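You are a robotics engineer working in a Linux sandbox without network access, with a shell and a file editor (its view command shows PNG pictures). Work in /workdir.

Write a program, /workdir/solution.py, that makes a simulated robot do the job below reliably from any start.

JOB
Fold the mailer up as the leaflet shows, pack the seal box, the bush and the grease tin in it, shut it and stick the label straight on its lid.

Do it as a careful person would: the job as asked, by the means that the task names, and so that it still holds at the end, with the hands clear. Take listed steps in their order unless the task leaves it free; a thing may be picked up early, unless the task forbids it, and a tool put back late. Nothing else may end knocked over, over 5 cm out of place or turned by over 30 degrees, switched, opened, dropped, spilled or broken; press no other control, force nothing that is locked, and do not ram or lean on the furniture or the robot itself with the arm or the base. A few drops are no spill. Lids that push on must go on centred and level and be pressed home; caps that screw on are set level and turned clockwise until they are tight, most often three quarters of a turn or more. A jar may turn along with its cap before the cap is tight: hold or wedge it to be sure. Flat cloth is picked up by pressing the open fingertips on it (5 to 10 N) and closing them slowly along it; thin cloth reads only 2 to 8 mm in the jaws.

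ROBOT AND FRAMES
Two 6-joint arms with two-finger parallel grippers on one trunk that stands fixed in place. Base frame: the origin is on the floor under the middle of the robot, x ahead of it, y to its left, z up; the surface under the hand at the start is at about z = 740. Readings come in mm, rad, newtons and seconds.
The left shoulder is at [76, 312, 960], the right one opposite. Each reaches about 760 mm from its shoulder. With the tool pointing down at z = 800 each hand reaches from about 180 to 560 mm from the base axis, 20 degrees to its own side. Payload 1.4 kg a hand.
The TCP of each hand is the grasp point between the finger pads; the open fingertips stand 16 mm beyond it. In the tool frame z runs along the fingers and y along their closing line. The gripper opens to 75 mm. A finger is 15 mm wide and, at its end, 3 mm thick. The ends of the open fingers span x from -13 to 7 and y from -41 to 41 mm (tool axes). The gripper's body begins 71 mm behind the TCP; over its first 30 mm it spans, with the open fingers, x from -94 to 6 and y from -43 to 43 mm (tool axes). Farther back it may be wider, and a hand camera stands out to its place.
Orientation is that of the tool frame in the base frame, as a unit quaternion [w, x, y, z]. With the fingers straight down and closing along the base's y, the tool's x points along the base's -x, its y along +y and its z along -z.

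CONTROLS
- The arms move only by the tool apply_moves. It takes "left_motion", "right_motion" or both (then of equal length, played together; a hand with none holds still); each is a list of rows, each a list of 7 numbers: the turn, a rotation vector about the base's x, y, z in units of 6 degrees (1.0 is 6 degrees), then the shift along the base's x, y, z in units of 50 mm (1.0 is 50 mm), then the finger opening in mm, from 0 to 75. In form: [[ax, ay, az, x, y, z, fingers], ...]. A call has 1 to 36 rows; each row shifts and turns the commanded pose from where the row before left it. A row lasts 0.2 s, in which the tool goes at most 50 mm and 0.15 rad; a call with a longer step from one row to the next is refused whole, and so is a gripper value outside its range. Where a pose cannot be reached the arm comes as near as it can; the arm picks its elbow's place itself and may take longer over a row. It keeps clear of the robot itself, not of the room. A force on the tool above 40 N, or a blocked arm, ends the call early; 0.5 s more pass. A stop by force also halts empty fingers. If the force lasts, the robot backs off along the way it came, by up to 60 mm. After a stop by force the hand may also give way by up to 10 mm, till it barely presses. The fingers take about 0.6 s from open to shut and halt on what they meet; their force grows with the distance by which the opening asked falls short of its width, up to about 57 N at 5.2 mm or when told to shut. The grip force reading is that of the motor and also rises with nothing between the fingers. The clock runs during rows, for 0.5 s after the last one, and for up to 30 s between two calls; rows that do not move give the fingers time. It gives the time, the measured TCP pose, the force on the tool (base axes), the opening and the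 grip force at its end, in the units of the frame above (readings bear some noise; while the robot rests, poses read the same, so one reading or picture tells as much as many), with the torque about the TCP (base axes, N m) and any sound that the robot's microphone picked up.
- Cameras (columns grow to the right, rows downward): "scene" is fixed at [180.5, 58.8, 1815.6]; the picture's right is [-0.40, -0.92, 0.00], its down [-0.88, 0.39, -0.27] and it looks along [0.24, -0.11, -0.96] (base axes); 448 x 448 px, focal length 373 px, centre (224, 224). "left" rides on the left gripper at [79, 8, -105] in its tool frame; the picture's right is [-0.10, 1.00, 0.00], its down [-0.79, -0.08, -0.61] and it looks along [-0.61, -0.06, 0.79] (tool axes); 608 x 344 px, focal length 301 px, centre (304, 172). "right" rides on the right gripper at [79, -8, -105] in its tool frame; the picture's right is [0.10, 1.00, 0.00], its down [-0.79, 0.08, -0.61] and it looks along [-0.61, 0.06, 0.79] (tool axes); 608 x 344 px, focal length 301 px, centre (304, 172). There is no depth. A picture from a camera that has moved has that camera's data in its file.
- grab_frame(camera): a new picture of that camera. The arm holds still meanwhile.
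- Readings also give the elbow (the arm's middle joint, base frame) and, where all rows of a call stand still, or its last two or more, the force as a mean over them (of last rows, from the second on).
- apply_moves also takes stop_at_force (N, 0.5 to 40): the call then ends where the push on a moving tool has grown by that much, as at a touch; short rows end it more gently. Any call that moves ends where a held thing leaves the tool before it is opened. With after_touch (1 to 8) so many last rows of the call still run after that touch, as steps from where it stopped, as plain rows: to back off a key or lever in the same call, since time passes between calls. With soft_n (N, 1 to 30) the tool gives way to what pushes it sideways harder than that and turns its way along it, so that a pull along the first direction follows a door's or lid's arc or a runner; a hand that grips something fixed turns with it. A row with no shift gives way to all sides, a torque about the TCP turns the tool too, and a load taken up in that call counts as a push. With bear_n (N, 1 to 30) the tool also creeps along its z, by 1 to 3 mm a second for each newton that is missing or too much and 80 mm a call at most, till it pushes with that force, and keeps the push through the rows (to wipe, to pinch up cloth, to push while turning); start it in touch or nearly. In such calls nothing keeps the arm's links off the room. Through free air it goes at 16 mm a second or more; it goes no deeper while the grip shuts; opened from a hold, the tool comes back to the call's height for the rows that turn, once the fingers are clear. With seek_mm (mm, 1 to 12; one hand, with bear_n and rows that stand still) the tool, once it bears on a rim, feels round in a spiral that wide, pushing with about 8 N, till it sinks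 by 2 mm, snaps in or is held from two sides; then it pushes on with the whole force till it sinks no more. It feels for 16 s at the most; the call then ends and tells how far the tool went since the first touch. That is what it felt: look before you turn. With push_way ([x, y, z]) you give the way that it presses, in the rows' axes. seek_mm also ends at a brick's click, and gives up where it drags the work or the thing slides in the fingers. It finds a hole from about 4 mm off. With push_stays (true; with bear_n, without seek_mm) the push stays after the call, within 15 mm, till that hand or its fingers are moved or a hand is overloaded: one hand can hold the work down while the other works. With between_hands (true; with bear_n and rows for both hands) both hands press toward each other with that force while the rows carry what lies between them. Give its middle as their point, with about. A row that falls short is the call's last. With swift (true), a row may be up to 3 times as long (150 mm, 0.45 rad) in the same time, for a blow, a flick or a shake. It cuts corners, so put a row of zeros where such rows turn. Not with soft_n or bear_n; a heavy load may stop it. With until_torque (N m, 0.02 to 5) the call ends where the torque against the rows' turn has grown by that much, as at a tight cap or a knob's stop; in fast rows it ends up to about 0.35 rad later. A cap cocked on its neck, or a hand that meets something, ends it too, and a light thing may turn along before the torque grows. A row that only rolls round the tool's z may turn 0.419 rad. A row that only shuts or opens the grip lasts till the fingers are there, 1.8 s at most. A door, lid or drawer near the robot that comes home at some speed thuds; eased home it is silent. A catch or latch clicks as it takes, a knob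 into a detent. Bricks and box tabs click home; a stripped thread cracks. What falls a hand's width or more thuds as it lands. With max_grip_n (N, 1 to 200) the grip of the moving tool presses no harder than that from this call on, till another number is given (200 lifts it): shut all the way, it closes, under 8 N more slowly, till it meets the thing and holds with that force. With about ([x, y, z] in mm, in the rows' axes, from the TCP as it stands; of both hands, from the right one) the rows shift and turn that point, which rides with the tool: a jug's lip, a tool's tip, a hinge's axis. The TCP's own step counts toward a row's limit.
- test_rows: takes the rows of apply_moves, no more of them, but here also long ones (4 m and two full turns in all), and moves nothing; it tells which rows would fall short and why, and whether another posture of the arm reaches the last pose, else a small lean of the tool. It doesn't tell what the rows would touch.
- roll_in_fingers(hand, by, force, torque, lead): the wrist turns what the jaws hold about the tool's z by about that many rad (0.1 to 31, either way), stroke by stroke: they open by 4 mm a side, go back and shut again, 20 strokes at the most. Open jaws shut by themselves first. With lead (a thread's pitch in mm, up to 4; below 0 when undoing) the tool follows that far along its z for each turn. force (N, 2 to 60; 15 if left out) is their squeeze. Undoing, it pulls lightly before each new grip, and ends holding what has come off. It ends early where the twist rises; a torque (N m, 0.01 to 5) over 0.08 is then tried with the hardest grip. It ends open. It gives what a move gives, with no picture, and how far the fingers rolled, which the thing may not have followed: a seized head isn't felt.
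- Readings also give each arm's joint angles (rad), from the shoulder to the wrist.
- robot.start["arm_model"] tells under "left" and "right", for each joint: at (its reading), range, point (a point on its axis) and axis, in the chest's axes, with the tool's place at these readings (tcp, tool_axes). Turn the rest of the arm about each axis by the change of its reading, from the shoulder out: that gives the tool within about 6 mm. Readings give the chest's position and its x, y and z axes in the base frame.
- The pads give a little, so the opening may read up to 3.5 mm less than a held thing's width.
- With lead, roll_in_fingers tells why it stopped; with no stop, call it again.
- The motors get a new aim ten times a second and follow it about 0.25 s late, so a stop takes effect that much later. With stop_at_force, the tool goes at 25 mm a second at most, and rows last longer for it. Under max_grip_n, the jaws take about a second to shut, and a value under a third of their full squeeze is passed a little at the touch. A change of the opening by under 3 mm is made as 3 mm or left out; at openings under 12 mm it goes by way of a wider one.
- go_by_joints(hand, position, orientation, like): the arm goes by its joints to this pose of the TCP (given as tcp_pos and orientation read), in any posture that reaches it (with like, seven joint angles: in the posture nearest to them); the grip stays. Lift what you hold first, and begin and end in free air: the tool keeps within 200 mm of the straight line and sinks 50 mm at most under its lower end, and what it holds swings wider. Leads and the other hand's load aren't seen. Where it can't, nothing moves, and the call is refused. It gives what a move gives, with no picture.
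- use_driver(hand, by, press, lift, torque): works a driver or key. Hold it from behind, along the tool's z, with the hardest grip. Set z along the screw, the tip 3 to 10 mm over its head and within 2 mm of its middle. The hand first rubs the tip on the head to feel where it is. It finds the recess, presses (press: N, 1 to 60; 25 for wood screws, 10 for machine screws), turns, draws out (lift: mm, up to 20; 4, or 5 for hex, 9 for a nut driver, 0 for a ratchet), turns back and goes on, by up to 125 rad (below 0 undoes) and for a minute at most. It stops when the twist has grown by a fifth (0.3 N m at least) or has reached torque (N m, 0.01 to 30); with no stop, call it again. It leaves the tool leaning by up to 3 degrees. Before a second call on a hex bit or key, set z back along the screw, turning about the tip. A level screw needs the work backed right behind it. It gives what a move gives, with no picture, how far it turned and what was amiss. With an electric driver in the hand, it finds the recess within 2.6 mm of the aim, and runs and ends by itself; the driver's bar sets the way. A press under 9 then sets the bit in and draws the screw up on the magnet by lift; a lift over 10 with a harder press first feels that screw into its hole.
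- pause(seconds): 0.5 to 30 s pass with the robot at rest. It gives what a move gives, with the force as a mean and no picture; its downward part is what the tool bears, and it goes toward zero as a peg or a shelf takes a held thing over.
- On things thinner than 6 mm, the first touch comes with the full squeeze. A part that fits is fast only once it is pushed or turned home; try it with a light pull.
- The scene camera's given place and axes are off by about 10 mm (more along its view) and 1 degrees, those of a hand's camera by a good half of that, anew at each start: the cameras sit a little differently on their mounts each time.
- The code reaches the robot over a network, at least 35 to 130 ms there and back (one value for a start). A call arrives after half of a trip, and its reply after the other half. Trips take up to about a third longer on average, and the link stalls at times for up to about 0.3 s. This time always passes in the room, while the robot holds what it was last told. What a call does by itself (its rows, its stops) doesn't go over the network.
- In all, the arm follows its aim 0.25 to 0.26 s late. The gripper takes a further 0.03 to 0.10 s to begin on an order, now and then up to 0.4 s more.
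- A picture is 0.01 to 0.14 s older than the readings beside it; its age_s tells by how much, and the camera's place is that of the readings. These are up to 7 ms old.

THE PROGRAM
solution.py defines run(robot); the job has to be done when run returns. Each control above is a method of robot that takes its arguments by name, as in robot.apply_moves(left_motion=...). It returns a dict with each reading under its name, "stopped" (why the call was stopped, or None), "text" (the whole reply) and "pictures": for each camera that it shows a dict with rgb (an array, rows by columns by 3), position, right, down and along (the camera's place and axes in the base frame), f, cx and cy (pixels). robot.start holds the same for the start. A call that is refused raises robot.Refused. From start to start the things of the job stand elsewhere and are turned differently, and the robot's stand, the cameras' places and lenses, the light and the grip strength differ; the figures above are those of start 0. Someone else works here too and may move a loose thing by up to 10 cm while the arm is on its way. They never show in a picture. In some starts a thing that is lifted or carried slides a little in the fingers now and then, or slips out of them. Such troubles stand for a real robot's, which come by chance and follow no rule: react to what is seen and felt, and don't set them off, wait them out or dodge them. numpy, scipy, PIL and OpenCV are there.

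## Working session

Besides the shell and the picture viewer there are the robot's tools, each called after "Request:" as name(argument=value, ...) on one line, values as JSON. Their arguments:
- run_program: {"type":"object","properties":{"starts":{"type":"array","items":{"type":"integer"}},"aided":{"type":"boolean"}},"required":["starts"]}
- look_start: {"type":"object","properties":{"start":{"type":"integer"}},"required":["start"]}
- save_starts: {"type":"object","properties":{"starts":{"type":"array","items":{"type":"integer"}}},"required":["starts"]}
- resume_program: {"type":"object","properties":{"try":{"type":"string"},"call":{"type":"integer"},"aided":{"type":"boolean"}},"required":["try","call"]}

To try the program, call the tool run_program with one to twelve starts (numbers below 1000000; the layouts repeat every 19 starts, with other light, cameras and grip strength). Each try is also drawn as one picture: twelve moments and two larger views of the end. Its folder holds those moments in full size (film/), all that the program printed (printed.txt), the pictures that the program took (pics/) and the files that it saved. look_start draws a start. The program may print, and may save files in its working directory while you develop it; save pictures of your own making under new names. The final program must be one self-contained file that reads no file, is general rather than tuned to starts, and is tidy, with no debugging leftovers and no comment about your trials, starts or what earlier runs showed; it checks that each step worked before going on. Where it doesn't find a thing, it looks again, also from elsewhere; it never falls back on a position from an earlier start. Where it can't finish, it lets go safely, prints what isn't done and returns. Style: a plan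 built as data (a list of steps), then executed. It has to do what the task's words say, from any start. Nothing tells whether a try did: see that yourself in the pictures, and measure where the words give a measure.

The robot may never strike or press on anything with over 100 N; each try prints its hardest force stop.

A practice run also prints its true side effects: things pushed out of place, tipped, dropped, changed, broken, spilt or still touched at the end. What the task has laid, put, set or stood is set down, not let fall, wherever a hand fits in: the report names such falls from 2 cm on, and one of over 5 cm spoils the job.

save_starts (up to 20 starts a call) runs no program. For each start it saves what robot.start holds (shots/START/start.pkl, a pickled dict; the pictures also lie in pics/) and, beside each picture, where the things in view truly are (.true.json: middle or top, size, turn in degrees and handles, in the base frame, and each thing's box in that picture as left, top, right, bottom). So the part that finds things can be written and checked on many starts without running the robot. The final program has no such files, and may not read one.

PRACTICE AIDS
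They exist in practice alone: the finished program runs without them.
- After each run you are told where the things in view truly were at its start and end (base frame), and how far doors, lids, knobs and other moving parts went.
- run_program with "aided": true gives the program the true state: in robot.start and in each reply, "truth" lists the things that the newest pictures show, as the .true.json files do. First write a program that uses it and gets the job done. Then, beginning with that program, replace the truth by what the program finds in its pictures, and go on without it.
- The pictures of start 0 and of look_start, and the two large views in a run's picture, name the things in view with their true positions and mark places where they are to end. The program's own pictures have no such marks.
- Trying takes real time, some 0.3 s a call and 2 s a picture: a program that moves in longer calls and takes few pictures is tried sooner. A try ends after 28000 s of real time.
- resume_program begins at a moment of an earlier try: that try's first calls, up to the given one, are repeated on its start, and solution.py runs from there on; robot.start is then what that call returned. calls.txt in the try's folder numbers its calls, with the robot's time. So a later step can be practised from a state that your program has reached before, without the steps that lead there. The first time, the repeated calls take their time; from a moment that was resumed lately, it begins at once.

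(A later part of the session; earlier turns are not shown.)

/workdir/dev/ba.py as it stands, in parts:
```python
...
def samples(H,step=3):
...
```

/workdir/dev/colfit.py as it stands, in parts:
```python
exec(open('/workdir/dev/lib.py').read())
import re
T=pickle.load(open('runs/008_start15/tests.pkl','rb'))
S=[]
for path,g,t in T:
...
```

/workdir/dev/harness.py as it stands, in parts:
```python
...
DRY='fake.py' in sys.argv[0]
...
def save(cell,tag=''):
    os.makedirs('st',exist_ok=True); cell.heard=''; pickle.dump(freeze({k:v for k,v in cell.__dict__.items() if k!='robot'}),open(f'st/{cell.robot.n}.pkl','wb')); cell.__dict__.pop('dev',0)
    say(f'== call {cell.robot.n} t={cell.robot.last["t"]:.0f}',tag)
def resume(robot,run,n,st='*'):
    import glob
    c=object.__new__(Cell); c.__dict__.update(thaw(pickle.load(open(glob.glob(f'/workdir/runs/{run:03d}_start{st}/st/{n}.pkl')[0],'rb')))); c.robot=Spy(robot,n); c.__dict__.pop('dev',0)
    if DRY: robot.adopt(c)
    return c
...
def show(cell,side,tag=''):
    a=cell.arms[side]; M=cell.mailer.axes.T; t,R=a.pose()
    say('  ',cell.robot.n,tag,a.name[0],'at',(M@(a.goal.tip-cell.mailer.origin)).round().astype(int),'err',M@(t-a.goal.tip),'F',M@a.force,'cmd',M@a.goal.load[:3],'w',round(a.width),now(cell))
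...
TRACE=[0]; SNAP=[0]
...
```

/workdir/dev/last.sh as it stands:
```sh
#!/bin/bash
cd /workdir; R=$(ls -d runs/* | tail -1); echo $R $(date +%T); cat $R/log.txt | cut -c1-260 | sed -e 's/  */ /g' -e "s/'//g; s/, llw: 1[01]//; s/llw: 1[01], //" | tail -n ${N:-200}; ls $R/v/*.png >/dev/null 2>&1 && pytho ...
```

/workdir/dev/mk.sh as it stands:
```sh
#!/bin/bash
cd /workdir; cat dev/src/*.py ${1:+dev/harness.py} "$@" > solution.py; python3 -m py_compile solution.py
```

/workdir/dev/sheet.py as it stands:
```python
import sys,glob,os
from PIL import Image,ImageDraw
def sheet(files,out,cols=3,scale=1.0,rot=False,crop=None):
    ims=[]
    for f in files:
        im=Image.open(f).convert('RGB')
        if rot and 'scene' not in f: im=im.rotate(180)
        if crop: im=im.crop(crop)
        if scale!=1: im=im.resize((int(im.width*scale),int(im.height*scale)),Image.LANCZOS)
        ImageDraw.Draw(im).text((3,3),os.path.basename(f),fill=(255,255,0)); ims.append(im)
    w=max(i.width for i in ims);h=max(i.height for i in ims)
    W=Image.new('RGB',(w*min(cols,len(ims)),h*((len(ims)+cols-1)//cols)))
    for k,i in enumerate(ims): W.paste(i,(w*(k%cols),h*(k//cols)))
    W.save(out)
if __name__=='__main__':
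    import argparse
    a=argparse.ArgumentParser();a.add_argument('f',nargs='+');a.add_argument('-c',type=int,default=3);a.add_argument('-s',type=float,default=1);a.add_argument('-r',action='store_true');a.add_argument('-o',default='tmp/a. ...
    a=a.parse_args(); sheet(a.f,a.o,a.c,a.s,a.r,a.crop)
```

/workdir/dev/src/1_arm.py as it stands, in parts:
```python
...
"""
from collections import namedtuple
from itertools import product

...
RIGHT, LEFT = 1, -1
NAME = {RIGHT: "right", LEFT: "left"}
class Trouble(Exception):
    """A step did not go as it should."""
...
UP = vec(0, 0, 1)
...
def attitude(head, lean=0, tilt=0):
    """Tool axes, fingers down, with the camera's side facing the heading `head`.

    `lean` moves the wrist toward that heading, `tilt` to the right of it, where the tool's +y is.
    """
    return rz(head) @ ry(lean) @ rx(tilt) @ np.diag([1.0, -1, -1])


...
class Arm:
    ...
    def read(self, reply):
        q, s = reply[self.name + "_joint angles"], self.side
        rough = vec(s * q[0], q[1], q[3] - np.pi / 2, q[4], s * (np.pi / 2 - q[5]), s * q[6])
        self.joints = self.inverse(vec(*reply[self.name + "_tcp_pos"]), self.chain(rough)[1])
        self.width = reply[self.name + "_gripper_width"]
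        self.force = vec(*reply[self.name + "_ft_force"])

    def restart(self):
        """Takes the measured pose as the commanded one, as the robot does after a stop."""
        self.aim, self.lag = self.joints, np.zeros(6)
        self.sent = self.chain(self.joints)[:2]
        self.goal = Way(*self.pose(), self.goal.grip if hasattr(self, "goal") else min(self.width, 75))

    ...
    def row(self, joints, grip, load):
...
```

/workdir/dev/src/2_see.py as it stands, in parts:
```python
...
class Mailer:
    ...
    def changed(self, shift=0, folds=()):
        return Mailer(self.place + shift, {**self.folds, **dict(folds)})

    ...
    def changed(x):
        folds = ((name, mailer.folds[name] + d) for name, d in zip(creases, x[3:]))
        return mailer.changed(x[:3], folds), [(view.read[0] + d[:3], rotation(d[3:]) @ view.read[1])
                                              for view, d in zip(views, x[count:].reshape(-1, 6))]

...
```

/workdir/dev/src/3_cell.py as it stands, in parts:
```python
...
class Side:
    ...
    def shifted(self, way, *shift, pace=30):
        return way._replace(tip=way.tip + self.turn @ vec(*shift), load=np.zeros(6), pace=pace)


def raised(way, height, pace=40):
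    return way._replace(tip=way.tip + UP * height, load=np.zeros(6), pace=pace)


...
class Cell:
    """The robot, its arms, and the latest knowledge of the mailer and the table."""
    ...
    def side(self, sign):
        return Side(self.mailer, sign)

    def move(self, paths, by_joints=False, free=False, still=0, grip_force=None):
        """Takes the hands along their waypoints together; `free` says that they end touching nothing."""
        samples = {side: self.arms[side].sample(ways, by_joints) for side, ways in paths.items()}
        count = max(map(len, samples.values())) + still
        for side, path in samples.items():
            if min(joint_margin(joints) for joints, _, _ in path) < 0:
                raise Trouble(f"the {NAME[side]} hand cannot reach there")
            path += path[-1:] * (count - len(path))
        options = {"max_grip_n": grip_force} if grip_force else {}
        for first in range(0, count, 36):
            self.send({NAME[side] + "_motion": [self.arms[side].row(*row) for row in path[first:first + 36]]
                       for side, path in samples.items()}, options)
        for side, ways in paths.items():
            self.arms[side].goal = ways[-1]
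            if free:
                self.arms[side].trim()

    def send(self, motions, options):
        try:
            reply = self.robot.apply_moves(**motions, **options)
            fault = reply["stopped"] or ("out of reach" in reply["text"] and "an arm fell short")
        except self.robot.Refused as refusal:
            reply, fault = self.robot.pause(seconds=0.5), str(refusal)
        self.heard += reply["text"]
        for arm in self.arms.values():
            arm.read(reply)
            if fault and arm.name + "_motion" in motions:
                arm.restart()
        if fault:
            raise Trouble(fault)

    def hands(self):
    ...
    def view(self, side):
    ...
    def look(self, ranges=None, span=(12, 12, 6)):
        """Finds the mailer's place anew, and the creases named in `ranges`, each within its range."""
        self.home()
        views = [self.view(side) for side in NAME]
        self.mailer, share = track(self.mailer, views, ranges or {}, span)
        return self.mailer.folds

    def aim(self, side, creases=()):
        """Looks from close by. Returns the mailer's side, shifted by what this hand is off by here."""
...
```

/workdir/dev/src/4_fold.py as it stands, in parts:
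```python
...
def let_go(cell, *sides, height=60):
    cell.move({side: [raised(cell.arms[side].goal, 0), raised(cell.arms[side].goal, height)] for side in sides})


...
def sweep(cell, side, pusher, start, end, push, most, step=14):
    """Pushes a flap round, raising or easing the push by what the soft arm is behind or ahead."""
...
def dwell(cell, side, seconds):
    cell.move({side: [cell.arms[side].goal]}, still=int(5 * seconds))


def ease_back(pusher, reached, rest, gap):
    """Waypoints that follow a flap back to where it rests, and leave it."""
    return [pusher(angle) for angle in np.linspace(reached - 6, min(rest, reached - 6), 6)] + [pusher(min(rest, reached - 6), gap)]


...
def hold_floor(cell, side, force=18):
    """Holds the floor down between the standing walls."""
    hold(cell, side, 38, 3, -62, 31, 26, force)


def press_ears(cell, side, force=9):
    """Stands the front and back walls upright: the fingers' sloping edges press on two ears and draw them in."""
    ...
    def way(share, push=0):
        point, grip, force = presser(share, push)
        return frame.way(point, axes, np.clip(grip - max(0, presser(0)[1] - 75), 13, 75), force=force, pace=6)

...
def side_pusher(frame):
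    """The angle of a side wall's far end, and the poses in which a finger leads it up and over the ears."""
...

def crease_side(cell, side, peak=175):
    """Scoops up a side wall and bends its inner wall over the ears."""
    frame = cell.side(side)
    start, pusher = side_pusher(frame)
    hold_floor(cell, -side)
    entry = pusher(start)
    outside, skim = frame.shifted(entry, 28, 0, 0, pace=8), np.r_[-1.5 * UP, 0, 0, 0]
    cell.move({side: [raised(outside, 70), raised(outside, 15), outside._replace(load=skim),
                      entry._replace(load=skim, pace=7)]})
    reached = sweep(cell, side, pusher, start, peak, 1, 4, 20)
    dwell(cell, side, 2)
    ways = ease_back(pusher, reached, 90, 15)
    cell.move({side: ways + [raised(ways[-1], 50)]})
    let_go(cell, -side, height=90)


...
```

```bash
cd /workdir; python3 - <<'E'
s=open('dev/src/4_fold.py').read()
i=s.index('def crease_side(')
s=s[:i]+'''def roll_side(cell, side):
    """Scoops up a side wall, rolls it over the ears and holds it there between the fingers."""
    frame = cell.side(side)
    start, pusher = side_pusher(frame)
    hold_floor(cell, -side)
    entry = pusher(start)
    outside, skim = frame.shifted(entry, 28, 0, 0, pace=8), np.r_[-1.5 * UP, 0, 0, 0]
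    cell.move({side: [raised(outside, 70), raised(outside, 15), outside._replace(load=skim),
                      entry._replace(load=skim, pace=7)]})
    sweep(cell, side, pusher, start, 215, 1, 4, 20)
    cell.move({side: [pusher(angle, push=2 * (270 - angle) / 55) for angle in np.linspace(215, 270, 6)]})
    cell.mailer = cell.mailer.changed(folds={f"{NAME[side]} {name}": 90 for name in ("outer wall", "wall top", "inner wall")})
'''
open('dev/src/4_fold.py','w').write(s)
E
cat > dev/x3.py <<'E'
Cell.look=both_look
def rng(a,b,d): return (d,d) if DRY else (a,b)
def peek(c,s,tag=''): c.view(s); show(c,s,tag)
@guard
def run(robot):
    c=resume(robot,45,279,5); TRACE[0]=0
    c.mailer.folds.update({'front wall':75,'back wall':80,'left front ear':79,'right wall top':0,'right inner wall':6,'lid':0}); c.look()
    roll_side(c,RIGHT); peek(c,RIGHT,'rolled'); save(c,'rolled')
    g=c.arms[RIGHT].goal
    c.move({RIGHT:[g._replace(grip=0)]},still=5,grip_force=22); peek(c,RIGHT,'squeezed')
    c.move({RIGHT:[g._replace(grip=13)]},still=2,grip_force=200); peek(c,RIGHT,'loose')
    let_go(c,LEFT,height=90); press_ears(c,LEFT); peek(c,RIGHT,'ears'); save(c,'ears')
    c.move({RIGHT:[g._replace(grip=0)]},still=5,grip_force=22); peek(c,RIGHT,'squeezed')
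    c.move({RIGHT:[g._replace(grip=0,load=np.r_[0,0,-12.,0,0,0])]},still=3); peek(c,RIGHT,'down')
    c.move({RIGHT:[g._replace(grip=30)]},still=2,grip_force=200); peek(c,RIGHT,'open')
    let_go(c,RIGHT,LEFT,height=90)
    c.look({'front wall':rng(50,95,85),'back wall':rng(50,95,85),'right outer wall':rng(30,100,90),'right wall top':rng(0,100,90),'right inner wall':rng(0,100,90)}); save(c,'rolled')
E
dev/mk.sh dev/x3.py && python3 dev/fake.py 5 2>&1 | tail -20 | cut -c1-250
```

```text
   294 rolled r at [86 -6 25] err [ 0.4 -1.2 -0.2] F [ 0.6 -0.8  0.2] cmd [0. 0. 0.] w 10 {}
== call 294 t=21 rolled
   run:1176/run:1161 {'r finger row': (-5, '1/1'), 'hands rmotor': (12, '1/1')}
   296 squeezed r at [86 -6 25] err [ 0.4 -1.2 -0.2] F [ 0.6 -0.8  0.2] cmd [0. 0. 0.] w 0 {}
   run:1177/run:1161 {'hands rmotor': (12, '1/1')}
   298 loose r at [86 -6 25] err [ 0.4 -1.2 -0.2] F [ 0.6 -0.8  0.2] cmd [0. 0. 0.] w 13 {}
   let_go:830/run:1178 {'hands rmotor': (12, '6/9'), 'hands lbody': (2, '9/9')}
   press_ears:1027/run:1178 {'hands rmotor': (12, '1/25')}
   press_ears:1029/run:1178 {'l finger lfe': (-2, '15/16')}
   302 ears r at [86 -6 25] err [ 0.4 -1.2 -0.2] F [ 0.6 -0.8  0.2] cmd [0. 0. 0.] w 13 {}
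== call 302 t=36 ears
   run:1179/run:1161 {'r finger row': (-5, '1/1')}
   304 squeezed r at [86 -6 25] err [ 0.4 -1.2 -0.2] F [ 0.6 -0.8  0.2] cmd [0. 0. 0.] w 0 {}
   run:1180/run:1161 {'r finger row': (-5, '1/4')}
   306 down r at [86 -6 25] err [ 33.2 -45.5 -40.2] F [ 0.6 -0.8  0.2] cmd [  0.   0. -12.] w 0 {}
   run:1181/run:1161 {'r finger row': (-1, '1/4')}
   308 open r at [86 -6 25] err [ 0.4 -1.2 -0.2] F [ 0.6 -0.8  0.2] cmd [0. 0. 0.] w 30 {}
   let_go:830/run:1182 {'l finger lfe': (-1, '3/6')}
== call 310 t=48 rolled
dry ok
```

```bash
cd /workdir; sed -i 's/let_go(c,LEFT,height=90); press/let_go(c,LEFT,height=62); press/' dev/x3.py; dev/mk.sh dev/x3.py && python3 dev/fake.py 5 2>&1 | grep -a hands | cut -c1-200
```

```text
   sweep:913/roll_side:1063 {'hands lf-r': (13, '1/2'), 'hands lbody': (14, '2/2')}
   roll_side:1064/run:1174 {'hands lbody': (14, '1/6'), 'hands rmotor': (8, '3/6')}
   run:1176/run:1161 {'r finger row': (-5, '1/1'), 'hands rmotor': (12, '1/1')}
   run:1177/run:1161 {'hands rmotor': (12, '1/1')}
   let_go:830/run:1178 {'hands rmotor': (12, '6/8'), 'hands lbody': (12, '8/8')}
   press_ears:1027/run:1178 {'hands lbody': (14, '1/25'), 'l body llw': (5, '14/25')}
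```

Request:
resume_program(try="045_start5", call=279, aided=true)

```text
start 5: the program ran to its end; ended at 576 s after 25 calls; force stops 0; side effects: pk mailer right side is still touched; pk mailer right inner is still touched; picture: runs/047_start5/film.png
truly, at the start (base frame, mm): mailer middle [440.0, -51.0, 741.0], turned -91.0 degrees; seal box middle [476.0, 268.0, 748.0], turned -32.0 degrees; mailer inside top [444.0, -51.0, 743.0], turned -91.0 degrees; bush middle [608.0, 206.0, 749.0], turned 171.0 degrees; grease tin middle [608.0, 294.0, 749.0], turned -75.0 degrees; label middle [626.0, -426.0, 815.0], turned -94.0 degrees; mailer front wall middle [357.0, -50.0, 741.0], turned to 0.0 degrees (shut 90.0, open 0.0); mailer right front ear middle [357.0, -161.0, 741.0], turned to -0.0 degrees (shut 90.0, open 0.0); mailer left front ear middle [359.0, 61.0, 741.0], turned to -0.0 degrees (shut 90.0, open 0.0); mailer right outer wall middle [439.0, -171.0, 741.0], turned to -0.0 degrees (shut 90.0, open 0.0); mailer right wall top middle [438.0, -204.0, 741.0], turned to 0.0 degrees (shut 90.0, open 0.0); mailer left outer wall middle [441.0, 70.0, 741.0], turned to -0.0 degrees (shut 90.0, open 0.0); mailer right inner wall middle [438.0, -236.0, 741.0], turned to 0.0 degrees (shut 90.0, open 0.0); mailer left wall top middle [442.0, 103.0, 741.0], turned to 0.0 degrees (shut 90.0, open 0.0); mailer back wall middle [524.0, -51.0, 741.0], turned to -0.0 degrees (shut 90.0, open 0.0); mailer right back ear middle [521.0, -163.0, 741.0], turned to 0.0 degrees (shut 90.0, open 0.0)
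truly, at the end (base frame, mm): mailer middle [430.0, -17.0, 742.0], turned -96.0 degrees; mailer inside top [434.0, -17.0, 743.0], turned -96.0 degrees; bush middle [608.0, 206.0, 749.0], turned 171.0 degrees; grease tin middle [608.0, 294.0, 749.0], turned -75.0 degrees; label middle [626.0, -426.0, 815.0], turned -94.0 degrees; mailer right wall top middle [421.0, -104.0, 803.0], turned to 46.8 degrees (shut 90.0, open 0.0); mailer right inner wall middle [422.0, -96.0, 777.0], turned to 120.6 degrees (shut 90.0, open 0.0); mailer right outer wall middle [421.0, -107.0, 771.0], turned to 90.3 degrees (shut 90.0, open 0.0); mailer right front ear middle [385.0, -100.0, 774.0], turned to 89.8 degrees (shut 90.0, open 0.0); mailer right back ear middle [457.0, -108.0, 774.0], turned to 89.8 degrees (shut 90.0, open 0.0); mailer left front ear middle [403.0, 79.0, 774.0], turned to 78.6 degrees (shut 90.0, open 0.0); mailer left back ear middle [475.0, 63.0, 773.0], turned to 98.3 degrees (shut 90.0, open 0.0); mailer left lid wing middle [510.0, 76.0, 852.0], turned to 10.6 degrees (shut 90.0, open 0.0); mailer front wall middle [371.0, -11.0, 770.0], turned to 78.9 degrees (shut 90.0, open 0.0); mailer right lid wing middle [493.0, -125.0, 852.0], turned to 0.0 degrees (shut 90.0, open 0.0); mailer left outer wall middle [443.0, 103.0, 742.0], turned to 0.1 degrees (shut 90.0, open 0.0)
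truly, parts that move: mailer front wall turns from 90 (shut) to 0 (open) degrees: 0 at the start, 0 to 78.9 on the way, 78.9 at the end; mailer right front ear turns from 90 (shut) to 0 (open) degrees: -0 at the start, -0 to 102.8 on the way, 89.8 at the end; mailer left front ear turns from 90 (shut) to 0 (open) degrees: -0 at the start, -0 to 104.4 on the way, 78.6 at the end; mailer right outer wall turns from 90 (shut) to 0 (open) degrees: -0 at the start, -0.1 to 93.5 on the way, 90.3 at the end; mailer right wall top turns from 90 (shut) to 0 (open) degrees: 0 at the start, -0.2 to 65.8 on the way, 46.8 at the end; mailer left outer wall turns from 90 (shut) to 0 (open) degrees: -0 at the start, -0.1 to 0.3 on the way, 0.1 at the end; mailer right inner wall turns from 90 (shut) to 0 (open) degrees: 0 at the start, 0 to 121.2 on the way, 120.6 at the end; mailer left wall top turns from 90 (shut) to 0 (open) degrees: 0 at the start, 0 to 9.3 on the way, 0.9 at the end
```

```bash
cd /workdir; dev/last.sh 2 1 4; cat runs/047_start5/printed.txt | tail; tail -5 runs/047_start5/calls.txt | cut -c1-200
```

```text
runs/047_start5 00:28:52
 283 pose [420.5 -19.3 -96.6] -truth [-5.5 0.7 0.4] {fw: (71, -99), bw: (83, -99), rfe: (92, 94), rbe: (93, 93), riw: (9, 6), lfe: (76, 78), lbe: (98, 98), llw: (10, 11), liw: (6, -99)}
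 298 rolled r at [86 -6 25] err [ 0.2 1.8 15.9] F [ 0.9 -2.6 10.6] cmd [0. 0. 0.] w 12 {rwt: 49, riw: 121, row: 90, rfe: 90, rbe: 90, lbe: 98, lfe: 79, fw: 74, bw: 80}
== call 298 t=564 rolled
 300 squeezed r at [86 -6 25] err [-0.1 1.4 15.6] F [ 3. -4.1 10.8] cmd [0. 0. 0.] w 14 {rwt: 50, riw: 116, row: 90, rfe: 90, rbe: 90, lbe: 98, lfe: 79, fw: 75, bw: 80}
 302 loose r at [86 -6 25] err [-0.4 1.5 15.6] F [ 4.2 -4.2 11.2] cmd [0. 0. 0.] w 15 {rwt: 48, riw: 114, row: 90, rfe: 89, rbe: 89, lbe: 98, lfe: 79, fw: 76, bw: 80}
 !! 304 [stopped in row 26 (right hand): the held thing left the tool; the commanded pose is now the measured one]
 File "solution.py", line 680, in send raise Trouble(fault) <run_path>.Trouble: stopped in row 26 (right hand): the held thing left the tool; the commanded pose is now the measured one 
300 566.5 s grab_frame
301 567.7 s apply_moves
302 567.9 s grab_frame
303 570.1 s apply_moves
304 576.4 s apply_moves
```

View /workdir/runs/047_start5/film.png

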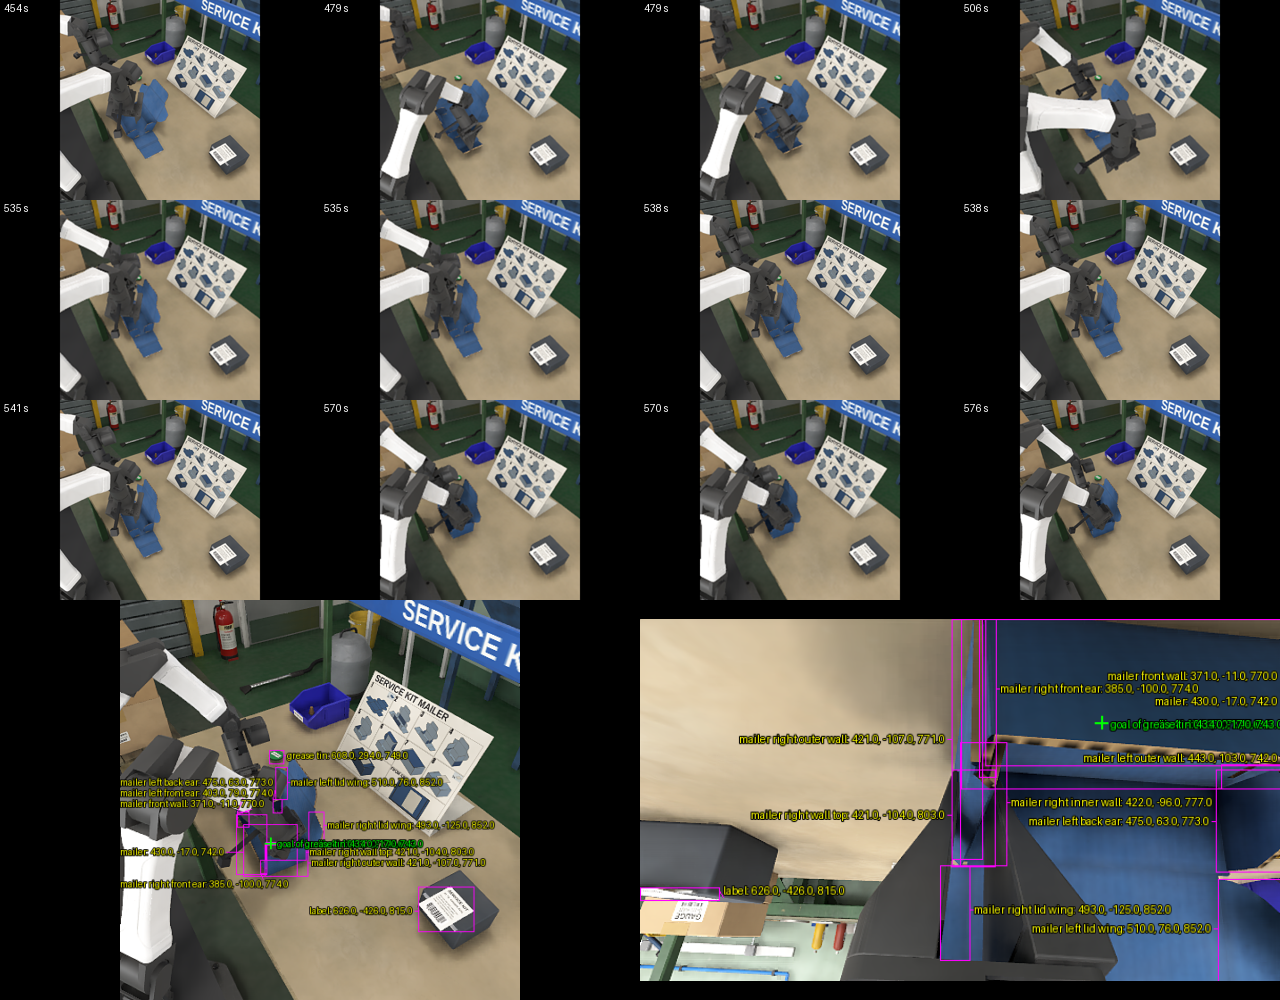

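```bash
cd /workdir; python3 - <<'E'
s=open('dev/src/4_fold.py').read()
i=s.index('def roll_side(')
s=s[:i]+'''def raise_side(cell, side, peak=125):
    """Scoops up a side wall and stands it against the ears, so that it stays half raised."""
    frame = cell.side(side)
    start, pusher = side_pusher(frame)
    hold_floor(cell, -side)
    entry = pusher(start)
    outside, skim = frame.shifted(entry, 28, 0, 0, pace=8), np.r_[-1.5 * UP, 0, 0, 0]
    cell.move({side: [raised(outside, 70), raised(outside, 15), outside._replace(load=skim),
                      entry._replace(load=skim, pace=7)]})
    reached = sweep(cell, side, pusher, start, peak, 1, 4, 20)
    dwell(cell, side, 3)
    ways = ease_back(pusher, reached, 55, 15)
    cell.move({side: ways + [raised(ways[-1], 50)]})
    let_go(cell, -side, height=90)


def roll_side(cell, side):
    """Rolls a half-raised side wall over the ears, down into the box."""
    start, pusher = side_pusher(cell.side(side))
    press_ears(cell, -side)
    entry = pusher(start, 14)
    cell.move({side: [raised(entry, 40), entry]})
    sweep(cell, side, pusher, start, 215, 1, 4, 20)
    for angle in np.linspace(215, 270, 6):
        cell.move({side: [pusher(angle, push=2 * (270 - angle) / 55 + .01)]})
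    cell.mailer = cell.mailer.changed(folds={f"{NAME[side]} {name}": 90 for name in ("outer wall", "wall top", "inner wall")})
'''
open('dev/src/4_fold.py','w').write(s)
s=open('dev/src/3_cell.py').read()
s=s.replace('''        for first in range(0, count, 36):
            self.send({NAME[side] + "_motion": [self.arms[side].row(*row) for row in path[first:first + 36]]
                       for side, path in samples.items()}, options)
''','''        done = 0
        while done < count:
            done += self.send({NAME[side] + "_motion": [self.arms[side].row(*row) for row in path[done:done + 36]]
                               for side, path in samples.items()}, options)
''')
s=s.replace('''    def send(self, motions, options):
''','''    def send(self, motions, options):
        """Plays rows and tells how many were done; card that slips from between the fingers only delays them."""
''')
s=s.replace('''            if fault and arm.name + "_motion" in motions:
                arm.restart()
        if fault:
            raise Trouble(fault)
''','''            if fault and (arm.name + "_motion" in motions or arm.name in fault):
                arm.restart()
        slip = re.search(r"row (\\d+).*left the tool", fault or "")
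        if fault and not slip:
            raise Trouble(fault)
        return int(slip[1]) if slip else 36
''')
open('dev/src/3_cell.py','w').write(s)
s=open('dev/src/1_arm.py').read()
s=s.replace("from collections import namedtuple\n","import re\nfrom collections import namedtuple\n")
open('dev/src/1_arm.py','w').write(s)
E
cat > dev/x3.py <<'E'
Cell.look=both_look
def rng(a,b,d): return (d,d) if DRY else (a,b)
def peek(c,s,tag=''): c.view(s); show(c,s,tag)
@guard
def run(robot):
    c=resume(robot,45,279,5); TRACE[0]=0
    c.mailer.folds.update({'front wall':75,'back wall':80,'left front ear':79,'right wall top':0,'right inner wall':6,'lid':0}); c.look()
    raise_side(c,RIGHT)
    c.mailer.folds.update({'right wall top':5,'right inner wall':12})
    c.look({'right outer wall':rng(20,80,50)}); save(c,'raised'); TRACE[0]=99
    roll_side(c,RIGHT); TRACE[0]=0; peek(c,RIGHT,'rolled'); save(c,'rolled')
    g=c.arms[RIGHT].goal
    c.move({RIGHT:[g._replace(grip=0)]},still=5,grip_force=30); peek(c,RIGHT,'squeezed')
    c.move({RIGHT:[g._replace(grip=30)]},still=2,grip_force=200); peek(c,RIGHT,'open')
    let_go(c,RIGHT,LEFT,height=70)
    c.look({'front wall':rng(50,95,85),'back wall':rng(50,95,85),'right outer wall':rng(30,100,90),'right wall top':rng(0,100,90),'right inner wall':rng(0,100,90)}); save(c,'rolled')
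E
dev/mk.sh dev/x3.py && python3 dev/fake.py 5 2>&1 | grep -a -v finger | tail -20 | cut -c1-200
```

```text
-- 5
== call 292 t=28 raised
   309 rolled r at [86 -6 25] err [-0.3 -0.4 -1.6] F [ 0.6 -0.8  0.2] cmd [ 0.  0. -0.] w 10 {}
== call 309 t=53 rolled
   311 squeezed r at [86 -6 25] err [-0.3 -0.4 -1.6] F [ 0.6 -0.8  0.2] cmd [ 0.  0. -0.] w 0 {}
   313 open r at [86 -6 25] err [-0.3 -0.4 -1.6] F [ 0.6 -0.8  0.2] cmd [ 0.  0. -0.] w 30 {}
== call 315 t=63 rolled
dry ok
```

Request:
resume_program(try="045_start5", call=279, aided=true)

```text
start 5: the program ran to its end; ended at 616 s after 49 calls; force stops 0; side effects: none; picture: runs/048_start5/film.png
truly, at the start (base frame, mm): mailer middle [440.0, -51.0, 741.0], turned -91.0 degrees; seal box middle [476.0, 268.0, 748.0], turned -32.0 degrees; mailer inside top [444.0, -51.0, 743.0], turned -91.0 degrees; bush middle [608.0, 206.0, 749.0], turned 171.0 degrees; grease tin middle [608.0, 294.0, 749.0], turned -75.0 degrees; label middle [626.0, -426.0, 815.0], turned -94.0 degrees; mailer front wall middle [357.0, -50.0, 741.0], turned to 0.0 degrees (shut 90.0, open 0.0); mailer right front ear middle [357.0, -161.0, 741.0], turned to -0.0 degrees (shut 90.0, open 0.0); mailer left front ear middle [359.0, 61.0, 741.0], turned to -0.0 degrees (shut 90.0, open 0.0); mailer right outer wall middle [439.0, -171.0, 741.0], turned to -0.0 degrees (shut 90.0, open 0.0); mailer right wall top middle [438.0, -204.0, 741.0], turned to 0.0 degrees (shut 90.0, open 0.0); mailer left outer wall middle [441.0, 70.0, 741.0], turned to -0.0 degrees (shut 90.0, open 0.0); mailer right inner wall middle [438.0, -236.0, 741.0], turned to 0.0 degrees (shut 90.0, open 0.0); mailer left wall top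 middle [442.0, 103.0, 741.0], turned to 0.0 degrees (shut 90.0, open 0.0); mailer back wall middle [524.0, -51.0, 741.0], turned to -0.0 degrees (shut 90.0, open 0.0); mailer right back ear middle [521.0, -163.0, 741.0], turned to 0.0 degrees (shut 90.0, open 0.0)
truly, at the end (base frame, mm): mailer middle [426.0, -10.0, 741.0], turned -97.0 degrees; seal box middle [476.0, 268.0, 748.0], turned -32.0 degrees; mailer inside top [430.0, -10.0, 743.0], turned -97.0 degrees; bush middle [608.0, 206.0, 749.0], turned 171.0 degrees; grease tin middle [608.0, 294.0, 749.0], turned -75.0 degrees; label middle [626.0, -426.0, 815.0], turned -94.0 degrees; mailer right inner wall middle [415.0, -110.0, 810.0], turned to 42.6 degrees (shut 90.0, open 0.0); mailer left lid wing middle [507.0, 82.0, 852.0], turned to 10.6 degrees (shut 90.0, open 0.0); mailer right wall top middle [412.0, -135.0, 791.0], turned to 53.7 degrees (shut 90.0, open 0.0); mailer left front ear middle [398.0, 84.0, 775.0], turned to 83.8 degrees (shut 90.0, open 0.0); mailer right lid wing middle [488.0, -118.0, 852.0], turned to 0.0 degrees (shut 90.0, open 0.0); mailer right front ear middle [378.0, -93.0, 775.0], turned to 88.0 degrees (shut 90.0, open 0.0); mailer tuck flap middle [514.0, -20.0, 928.0], turned to -0.3 degrees (shut 90.0, open 0.0); mailer right outer wall middle [414.0, -118.0, 765.0], turned to 51.6 degrees (shut 90.0, open 0.0); mailer left back ear middle [471.0, 70.0, 773.0], turned to 98.3 degrees (shut 90.0, open 0.0); mailer left wall top middle [444.0, 143.0, 742.0], turned to 0.9 degrees (shut 90.0, open 0.0)
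truly, parts that move: mailer front wall turns from 90 (shut) to 0 (open) degrees: 0 at the start, 0 to 87 on the way, 75.2 at the end; mailer right front ear turns from 90 (shut) to 0 (open) degrees: -0 at the start, -0 to 100.1 on the way, 88 at the end; mailer left front ear turns from 90 (shut) to 0 (open) degrees: -0 at the start, -0 to 83.8 on the way, 83.8 at the end; mailer right outer wall turns from 90 (shut) to 0 (open) degrees: -0 at the start, -0 to 92.9 on the way, 51.6 at the end; mailer right wall top turns from 90 (shut) to 0 (open) degrees: 0 at the start, 0 to 99 on the way, 53.7 at the end; mailer left outer wall turns from 90 (shut) to 0 (open) degrees: -0 at the start, -0 to 0.9 on the way, 0.6 at the end; mailer right inner wall turns from 90 (shut) to 0 (open) degrees: 0 at the start, 0 to 79.2 on the way, 42.6 at the end; mailer left wall top turns from 90 (shut) to 0 (open) degrees: 0 at the start, 0 to 0.9 on the way, 0.9 at the end
```

```bash
cd /workdir; dev/last.sh 2 1 7
```

```text
runs/048_start5 00:32:32
 283 pose [420.4 -19.2 -96.6] -truth [-5.6 0.8 0.4] {fw: (71, -99), bw: (83, -99), rfe: (92, 94), rbe: (93, 93), riw: (9, 6), lfe: (76, 78), lbe: (98, 98), llw: (10, 11), liw: (6, -99)}
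 298 pose [420.7 -19.3 -96.6] -truth [-5.3 0.7 0.4] {fw: (71, -99), bw: (82, -99), tf: (-4, 0), rfe: (94, 96), rbe: (99, 99), row: (49, 50), riw: (8, 8), lfe: (76, 79), lbe: (98, 98), llw: (10, 11), low: (-3, -99), liw: (6, -99)}
== call 298 t=570 raised
 aim l [ 1.4 1.8 -2.3] 0.2
 301 l at [-75 1 50] err [-0.1 -3.1 -1.4] F [ 0.2 -1.5 10.7] cmd [ 0. 0. -9.] w 26 {lbe: 97, lfe: 80, bw: 89, fw: 87, rbe: 99}
 303 r at [131 -4 98] err [-2.5 0.2 2.3] F [ 0.5 1.2 -0.4] cmd [-1. 0. 0.2] w 0 {riw: 8, lbe: 97, lfe: 80, row: 68, rfe: 96, rbe: 99}
 304 r at [103 -5 101] err [-0.2 0.7 1.4] F [ 0.3 0. -0.9] cmd [-0.6 0. -0.1] w 0 {riw: 9, lbe: 97, lfe: 80, rwt: 2, row: 81, rfe: 96, rbe: 99}
 305 r at [80 -4 97] err [ 2.2 -1.7 -2.4] F [ 1.6 -0.5 1.3] cmd [-0.5 0. -0.3] w 10 {riw: 16, rwt: 10, lbe: 97, lfe: 80, row: 91, rfe: 96, rbe: 99}
 306 r at [75 -3 87] err [ 5.6 -1.6 -1.1] F [ 2.1 -1. 1.3] cmd [-0.5 -0. -0.6] w 31 {riw: 22, rwt: 25, lbe: 97, lfe: 81, row: 91, rfe: 96, rbe: 99}
 307 r at [75 -2 80] err [ 3.3 -1.9 -2. ] F [ 2.4 -1.3 1.6] cmd [-0.6 0. -1.1] w 44 {riw: 23, rwt: 39, lbe: 97, lfe: 80, row: 91, rfe: 96, rbe: 99}
 308 r at [80 -3 70] err [-0.7 -1.5 0.4] F [ 0.2 -0.6 2.5] cmd [-0.3 -0. -1.4] w 64 {rwt: 55, riw: 23, lbe: 97, lfe: 80, row: 91, rfe: 97, rbe: 99}
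 309 r at [81 -4 60] err [-1.5 -1.2 -1. ] F [ 0.4 -1. 1.9] cmd [ 0.2 0. -1.5] w 70 {rwt: 72, riw: 22, row: 90, lbe: 97, lfe: 80, rfe: 96, rbe: 99}
 310 r at [79 -5 48] err [ 0.8 -1.2 1.2] F [0.7 0.2 3. ] cmd [ 0.7 -0. -1.3] w 62 {rwt: 86, riw: 26, row: 88, rfe: 99, lbe: 97, lfe: 80, rbe: 99}
 311 r at [78 -5 44] err [ 0.9 -0.2 2.6] F [ 0.4 -1.8 4. ] cmd [ 1. 0. -1.4] w 54 {rwt: 85, riw: 32, row: 87, rfe: 95, lbe: 97, lfe: 80, rbe: 101}
 312 r at [78 -5 44] err [ 0.9 -0.6 2. ] F [-0.4 -0. 3.5] cmd [ 1.2 0. -1.7] w 54 {rwt: 84, riw: 34, row: 88, rfe: 95, lbe: 97, lfe: 80, rbe: 101}
 313 r at [78 -5 44] err [ 0.9 -0.6 2. ] F [-0.3 -0.4 2.5] cmd [ 1.2 -0. -1.6] w 54 {rwt: 84, riw: 34, row: 88, rfe: 95, lbe: 97, lfe: 80, rbe: 101}
 314 r at [76 -6 38] err [ 1.9 -0.7 -0.3] F [ 0.5 -1.4 1.8] cmd [ 1.2 0. -1.1] w 43 {rwt: 89, riw: 44, row: 88, rfe: 90, lbe: 97, lfe: 80, rbe: 93, fw: 87}
 315 r at [76 -6 34] err [2.6 1.5 1.1] F [-1.1 1.1 1.7] cmd [ 1. 0. -0.7] w 32 {rwt: 98, riw: 45, row: 89, rfe: 90, lbe: 97, rbe: 91, lfe: 80, fw: 87}
 316 r at [79 -6 29] err [3. 1.9 3.8] F [ 1.3 -2.1 3.7] cmd [ 0.8 -0. -0.3] w 22 {rwt: 99, riw: 58, row: 90, rfe: 90, lbe: 98, rbe: 91, lfe: 81, fw: 87}
 317 r at [82 -6 27] err [-0. 2.9 6.4] F [ 2.8 -1.7 7.3] cmd [ 0.4 -0. -0.1] w 19 {rwt: 94, riw: 66, row: 90, rfe: 91, rbe: 91, lbe: 98, lfe: 82, fw: 87}
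 318 r at [86 -6 25] err [-4.1 2.6 8.5] F [ 2.4 -1.1 5.5] cmd [ 0. 0. -0.] w 17 {rwt: 86, riw: 78, row: 90, rfe: 92, rbe: 92, lbe: 99, lfe: 82}
 319 rolled r at [86 -6 25] err [-4.1 2.6 8.5] F [ 2.4 -1.1 5.5] cmd [ 0. 0. -0.] w 17 {rwt: 85, riw: 78, row: 90, rfe: 92, rbe: 92, lbe: 99, lfe: 82, fw: 87}
== call 319 t=603 rolled
 321 squeezed r at [86 -6 25] err [-3.6 2.9 8.5] F [ 3.2 -2.7 8.3] cmd [ 0. 0. -0.] w 17 {rwt: 85, riw: 79, row: 90, rfe: 92, rbe: 92, lbe: 99, lfe: 82, fw: 87}
 323 open r at [86 -6 25] err [-5.1 3.9 10.3] F [-0.2 -0.7 0.9] cmd [ 0. 0. -0.] w 30 {rwt: 83, riw: 68, row: 88, rfe: 90, rbe: 90, lbe: 99, lfe: 82, fw: 87}
 328 pose [419.2 -31.3 -96.6] -truth [ -6.8 -21.3 0.4] {fw: (97, -99), bw: (89, -99), l: (-6, -99), tf: (-3, 0), rfe: (87, 88), rbe: (99, 89), row: (100, 52), rwt: (42, 54), riw: (0, 43), lfe: (76, 84), lbe: (93, 98), llw: (10, 11),
== call 328 t=614 rolled
```

```bash
cd /workdir; cat > dev/x3.py <<'E'
Cell.look=both_look
def rng(a,b,d): return (d,d) if DRY else (a,b)
def peek(c,s,tag=''): c.view(s); show(c,s,tag)
@guard
def run(robot):
    c=resume(robot,48,319,5); TRACE[0]=0
    f=c.side(RIGHT); A=attitude(-90,28,0)
    c.move({RIGHT:[f.way((92,-6,33),A,28,-1)]},still=2); peek(c,RIGHT,'open')
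    c.move({RIGHT:[f.way((92,-6,8),A,28,-1,-6*UP,8)]},still=2); peek(c,RIGHT,'down')
    g=f.way((87,-6,8),A,0)
    for F in (15,25,40,200):
        c.move({RIGHT:[g]},still=5,grip_force=F); peek(c,RIGHT,'squeezed%d'%F)
        if c.arms[RIGHT].width<10: break
    c.move({RIGHT:[g._replace(grip=30)]},still=2,grip_force=200); peek(c,RIGHT,'open')
    let_go(c,RIGHT,LEFT,height=70)
    c.look({'front wall':rng(50,95,85),'back wall':rng(50,95,85)}); save(c,'rolled')
E
dev/mk.sh dev/x3.py && python3 dev/fake.py 5 2>&1 | grep -a -v finger | tail -3 | cut -c1-200
```

```text
   327 open r at [87 -6  8] err [-0.7  0.7  1.4] F [ 0.6 -0.8  0.2] cmd [0. 0. 0.] w 30 {}
== call 329 t=13 rolled
dry ok
```

Request:
resume_program(try="048_start5", call=319, aided=true)

```text
start 5: the program ran to its end; ended at 621 s after 15 calls; force stops 0; side effects: none; picture: runs/049_start5/film.png
truly, at the start (base frame, mm): mailer middle [440.0, -51.0, 741.0], turned -91.0 degrees; seal box middle [476.0, 268.0, 748.0], turned -32.0 degrees; mailer inside top [444.0, -51.0, 743.0], turned -91.0 degrees; bush middle [608.0, 206.0, 749.0], turned 171.0 degrees; grease tin middle [608.0, 294.0, 749.0], turned -75.0 degrees; label middle [626.0, -426.0, 815.0], turned -94.0 degrees; mailer front wall middle [357.0, -50.0, 741.0], turned to 0.0 degrees (shut 90.0, open 0.0); mailer right front ear middle [357.0, -161.0, 741.0], turned to -0.0 degrees (shut 90.0, open 0.0); mailer left front ear middle [359.0, 61.0, 741.0], turned to -0.0 degrees (shut 90.0, open 0.0); mailer right outer wall middle [439.0, -171.0, 741.0], turned to -0.0 degrees (shut 90.0, open 0.0); mailer right wall top middle [438.0, -204.0, 741.0], turned to 0.0 degrees (shut 90.0, open 0.0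); mailer left outer wall middle [441.0, 70.0, 741.0], turned to -0.0 degrees (shut 90.0, open 0.0); mailer right inner wall middle [438.0, -236.0, 741.0], turned to 0.0 degrees (shut 90.0, open 0.0); mailer left wall top middle [442.0, 103.0, 741.0], turned to 0.0 degrees (shut 90.0, open 0.0); mailer back wall middle [524.0, -51.0, 741.0], turned to -0.0 degrees (shut 90.0, open 0.0); mailer right back ear middle [521.0, -163.0, 741.0], turned to 0.0 degrees (shut 90.0, open 0.0)
truly, at the end (base frame, mm): mailer middle [427.0, -18.0, 741.0], turned -96.0 degrees; seal box middle [476.0, 268.0, 748.0], turned -32.0 degrees; mailer inside top [431.0, -18.0, 743.0], turned -96.0 degrees; bush middle [608.0, 206.0, 749.0], turned 171.0 degrees; grease tin middle [608.0, 294.0, 749.0], turned -75.0 degrees; label middle [626.0, -426.0, 815.0], turned -94.0 degrees; mailer left lid wing middle [489.0, 77.0, 854.0], turned to 10.6 degrees (shut 90.0, open 0.0); mailer right lid wing middle [472.0, -124.0, 853.0], turned to 0.0 degrees (shut 90.0, open 0.0); mailer right wall top middle [419.0, -105.0, 802.0], turned to 69.5 degrees (shut 90.0, open 0.0); mailer left front ear middle [402.0, 75.0, 773.0], turned to 83.8 degrees (shut 90.0, open 0.0); mailer tuck flap middle [484.0, -24.0, 931.0], turned to -0.3 degrees (shut 90.0, open 0.0); mailer right front ear middle [384.0, -101.0, 773.0], turned to 89.5 degrees (shut 90.0, open 0.0); mailer right inner wall middle [419.0, -101.0, 774.0], turned to 109.0 degrees (shut 90.0, open 0.0); mailer right outer wall middle [418.0, -108.0, 771.0], turned to 89.8 degrees (shut 90.0, open 0.0); mailer lid middle [483.0, -23.0, 853.0], turned to -0.6 degrees (shut 90.0, open 0.0); mailer left back ear middle [467.0, 63.0, 770.0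], turned to 98.3 degrees (shut 90.0, open 0.0)
truly, parts that move: mailer front wall turns from 90 (shut) to 0 (open) degrees: 0 at the start, 0 to 87.2 on the way, 82 at the end; mailer right front ear turns from 90 (shut) to 0 (open) degrees: -0 at the start, -0 to 100.1 on the way, 89.5 at the end; mailer left front ear turns from 90 (shut) to 0 (open) degrees: -0 at the start, -0 to 83.8 on the way, 83.8 at the end; mailer right outer wall turns from 90 (shut) to 0 (open) degrees: -0 at the start, -0 to 92.9 on the way, 89.8 at the end; mailer right wall top turns from 90 (shut) to 0 (open) degrees: 0 at the start, 0 to 99 on the way, 69.5 at the end; mailer left outer wall turns from 90 (shut) to 0 (open) degrees: -0 at the start, -0 to 0.9 on the way, 0.6 at the end; mailer right inner wall turns from 90 (shut) to 0 (open) degrees: 0 at the start, 0 to 109.8 on the way, 109 at the end; mailer left wall top turns from 90 (shut) to 0 (open) degrees: 0 at the start, 0 to 0.9 on the way, 0.9 at the end
```

```bash
cd /workdir; dev/last.sh 2 1 4
```

```text
runs/049_start5 00:35:26
 321 open r at [78 -6 33] err [-0.6 2.8 3.4] F [ 0. -0.2 -0.5] cmd [0. 0. 0.] w 28 {rwt: 86, riw: 63, row: 88, rfe: 90, lbe: 100, rbe: 90, lfe: 83, fw: 87}
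 323 down r at [78 -6 8] err [-0.4 -3.7 -3.6] F [-1. -1.3 8.8] cmd [ 0. 0. -6.] w 28 {rfe: 90, riw: 66, row: 89, rwt: 95, lbe: 99, lfe: 82, rbe: 89, fw: 87}
 325 squeezed15 r at [87 -6 8] err [-4.3 -1.7 -1.5] F [ 0.6 -0.6 3.3] cmd [0. 0. 0.] w 19 {rfe: 90, row: 89, riw: 93, rwt: 77, lbe: 100, lfe: 83, rbe: 89, fw: 87}
 327 squeezed25 r at [87 -6 8] err [-1.3 -2.1 -1.4] F [-0.7 -1. -1.5] cmd [0. 0. 0.] w 9 {rfe: 90, row: 90, riw: 110, rwt: 70, lbe: 100, lfe: 83, rbe: 90, fw: 87}
 329 open r at [87 -6 8] err [-1.7 -1.1 -1.2] F [-1.3 -0.8 -0.5] cmd [0. 0. 0.] w 30 {rfe: 90, row: 90, riw: 109, rwt: 70, lbe: 100, rbe: 90, lfe: 83, fw: 87}
 334 pose [420.2 -17.9 -95.8] -truth [-6.8 0.1 0.2] {fw: (99, -99), bw: (90, -99), rfe: (87, 90), rbe: (99, -99), row: (88, 90), rwt: (83, 70), riw: (89, 109), lfe: (79, 84), lbe: (98, 98), llw: (11, 11), liw: (4, -99)}
== call 334 t=619 rolled
```

```bash
cd /workdir; cat > dev/x3.py <<'E'
Cell.look=both_look
def rng(a,b,d): return (d,d) if DRY else (a,b)
def peek(c,s,tag=''): c.view(s); show(c,s,tag)
@guard
def run(robot):
    c=resume(robot,49,334,5); TRACE[0]=0
    c.mailer.folds.update({'front wall':82,'back wall':90,'right back ear':90,'right front ear':90,'right wall top':70,'right inner wall':109,'right outer wall':90})
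    A=attitude(0,0,0); f=c.side(RIGHT)
    c.move({RIGHT:[f.way((85,-8,90),A,30)]},True,True,still=1); f=c.aim(RIGHT)
    c.move({RIGHT:[f.way((85,-8,64),A,30,pace=8)]})
    for F in (6,12,18,25):
        c.move({RIGHT:[f.way((85,-8,62),A,30,0,-F*UP,8)]},still=2); peek(c,RIGHT,'press%d'%F)
    let_go(c,RIGHT,height=40); peek(c,RIGHT)
    c.look({'front wall':rng(50,95,85),'back wall':rng(50,95,85)}); save(c,'rolled')
E
dev/mk.sh dev/x3.py && python3 dev/fake.py 5 2>&1 | grep -a -v '^   3' | tail -6 | cut -c1-200
```

```text
   run:1197/run:1180 {'r body tf': (0, '2/2')}
   run:1197/run:1180 {'r body tf': (0, '2/2')}
   run:1197/run:1180 {'r body tf': (0, '3/3')}
   let_go:835/run:1198 {'r body tf': (0, '9/10')}
== call 347 t=13 rolled
dry ok
```

Request:
resume_program(try="049_start5", call=334, aided=true)

```text
start 5: the program ran to its end; ended at 637 s after 17 calls; force stops 0; side effects: none; picture: runs/050_start5/film.png
truly, at the start (base frame, mm): mailer middle [440.0, -51.0, 741.0], turned -91.0 degrees; seal box middle [476.0, 268.0, 748.0], turned -32.0 degrees; mailer inside top [444.0, -51.0, 743.0], turned -91.0 degrees; bush middle [608.0, 206.0, 749.0], turned 171.0 degrees; grease tin middle [608.0, 294.0, 749.0], turned -75.0 degrees; label middle [626.0, -426.0, 815.0], turned -94.0 degrees; mailer front wall middle [357.0, -50.0, 741.0], turned to 0.0 degrees (shut 90.0, open 0.0); mailer right front ear middle [357.0, -161.0, 741.0], turned to -0.0 degrees (shut 90.0, open 0.0); mailer left front ear middle [359.0, 61.0, 741.0], turned to -0.0 degrees (shut 90.0, open 0.0); mailer right outer wall middle [439.0, -171.0, 741.0], turned to -0.0 degrees (shut 90.0, open 0.0); mailer right wall top middle [438.0, -204.0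, 741.0], turned to 0.0 degrees (shut 90.0, open 0.0); mailer left outer wall middle [441.0, 70.0, 741.0], turned to -0.0 degrees (shut 90.0, open 0.0); mailer right inner wall middle [438.0, -236.0, 741.0], turned to 0.0 degrees (shut 90.0, open 0.0); mailer left wall top middle [442.0, 103.0, 741.0], turned to 0.0 degrees (shut 90.0, open 0.0); mailer back wall middle [524.0, -51.0, 741.0], turned to -0.0 degrees (shut 90.0, open 0.0); mailer right back ear middle [521.0, -163.0, 741.0], turned to 0.0 degrees (shut 90.0, open 0.0)
truly, at the end (base frame, mm): mailer middle [427.0, -18.0, 741.0], turned -96.0 degrees; seal box middle [476.0, 268.0, 748.0], turned -32.0 degrees; mailer inside top [431.0, -18.0, 743.0], turned -96.0 degrees; bush middle [608.0, 206.0, 749.0], turned 171.0 degrees; grease tin middle [608.0, 294.0, 749.0], turned -75.0 degrees; label middle [626.0, -426.0, 815.0], turned -94.0 degrees; mailer left lid wing middle [489.0, 77.0, 854.0], turned to 10.6 degrees (shut 90.0, open 0.0); mailer right lid wing middle [473.0, -124.0, 853.0], turned to 0.0 degrees (shut 90.0, open 0.0); mailer right wall top middle [419.0, -105.0, 802.0], turned to 69.8 degrees (shut 90.0, open 0.0); mailer tuck flap middle [484.0, -24.0, 931.0], turned to -0.3 degrees (shut 90.0, open 0.0); mailer right front ear middle [384.0, -102.0, 773.0], turned to 89.5 degrees (shut 90.0, open 0.0); mailer left front ear middle [402.0, 75.0, 773.0], turned to 83.8 degrees (shut 90.0, open 0.0); mailer right inner wall middle [419.0, -101.0, 774.0], turned to 108.4 degrees (shut 90.0, open 0.0); mailer right outer wall middle [418.0, -108.0, 771.0], turned to 89.8 degrees (shut 90.0, open 0.0); mailer lid middle [483.0, -23.0, 853.0], turned to -0.4 degrees (shut 90.0, open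 0.0); mailer left back ear middle [467.0, 63.0, 770.0], turned to 98.3 degrees (shut 90.0, open 0.0)
truly, parts that move: mailer front wall turns from 90 (shut) to 0 (open) degrees: 0 at the start, 0 to 87.2 on the way, 82.1 at the end; mailer right front ear turns from 90 (shut) to 0 (open) degrees: -0 at the start, -0 to 91.7 on the way, 89.5 at the end; mailer left front ear turns from 90 (shut) to 0 (open) degrees: -0 at the start, -0 to 83.8 on the way, 83.8 at the end; mailer right outer wall turns from 90 (shut) to 0 (open) degrees: -0 at the start, -0 to 90.2 on the way, 89.8 at the end; mailer right wall top turns from 90 (shut) to 0 (open) degrees: 0 at the start, 0 to 95.1 on the way, 69.8 at the end; mailer left outer wall turns from 90 (shut) to 0 (open) degrees: -0 at the start, -0 to 0.7 on the way, 0.6 at the end; mailer right inner wall turns from 90 (shut) to 0 (open) degrees: 0 at the start, 0 to 109.8 on the way, 108.4 at the end; mailer left wall top turns from 90 (shut) to 0 (open) degrees: 0 at the start, 0 to 0.9 on the way, 0.9 at the end
```

```bash
cd /workdir; dev/last.sh 2 1 5
```

```text
runs/050_start5 00:37:35
 aim r [ 0.5 -0.7 -0.6] 0.3
 339 press6 r at [86 -8 61] err [-2.4 1.6 0.9] F [-0.4 -1.1 8.5] cmd [ 0. 0. -6.] w 30 {rwt: 70, riw: 109, row: 90, rfe: 90, fw: 82, bw: 90, lbe: 98, lfe: 84}
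 !! 340 [the right forearm leant on something, up to 4 N]
 341 press12 r at [86 -8 61] err [-2.4 1.1 -0.4] F [-1.2 -0. 16.2] cmd [ 0. 0. -12.] w 30 {rwt: 70, riw: 108, row: 90, rfe: 90, fw: 82, bw: 90, lbe: 98, lfe: 84}
 343 press18 r at [86 -8 61] err [-1.6 0.8 -2.2] F [-1.7 0.4 19.8] cmd [ 0. 0. -18.] w 30 {rwt: 70, riw: 108, row: 90, rfe: 90, fw: 82, bw: 89, lbe: 98, lfe: 84}
 !! 344 [the right forearm leant on something, up to 6 N]
 345 press25 r at [86 -8 61] err [ 0.3 -2.4 -8. ] F [-1.4 1.8 29.7] cmd [ 0. 0. -25.] w 30 {rwt: 70, riw: 108, row: 90, rfe: 90, fw: 82, bw: 89, lbe: 98, lfe: 84}
 347 r at [ 86 -8 101] err [ 1.5 0.1 -1.6] F [-0.9 0.5 -1. ] cmd [0. 0. 0.] w 30 {rwt: 70, riw: 108, row: 90, rfe: 90, fw: 82, bw: 89, lbe: 98}
 351 pose [420.9 -17.9 -95.5] -truth [-6.1 0.1 0.5] {fw: (74, -99), bw: (89, -99), rfe: (76, 90), rbe: (83, -99), row: (86, 90), rwt: (64, 70), riw: (108, 108), lfe: (82, 84), lbe: (98, 98), llw: (11, 11)}
== call 351 t=636 rolled
```

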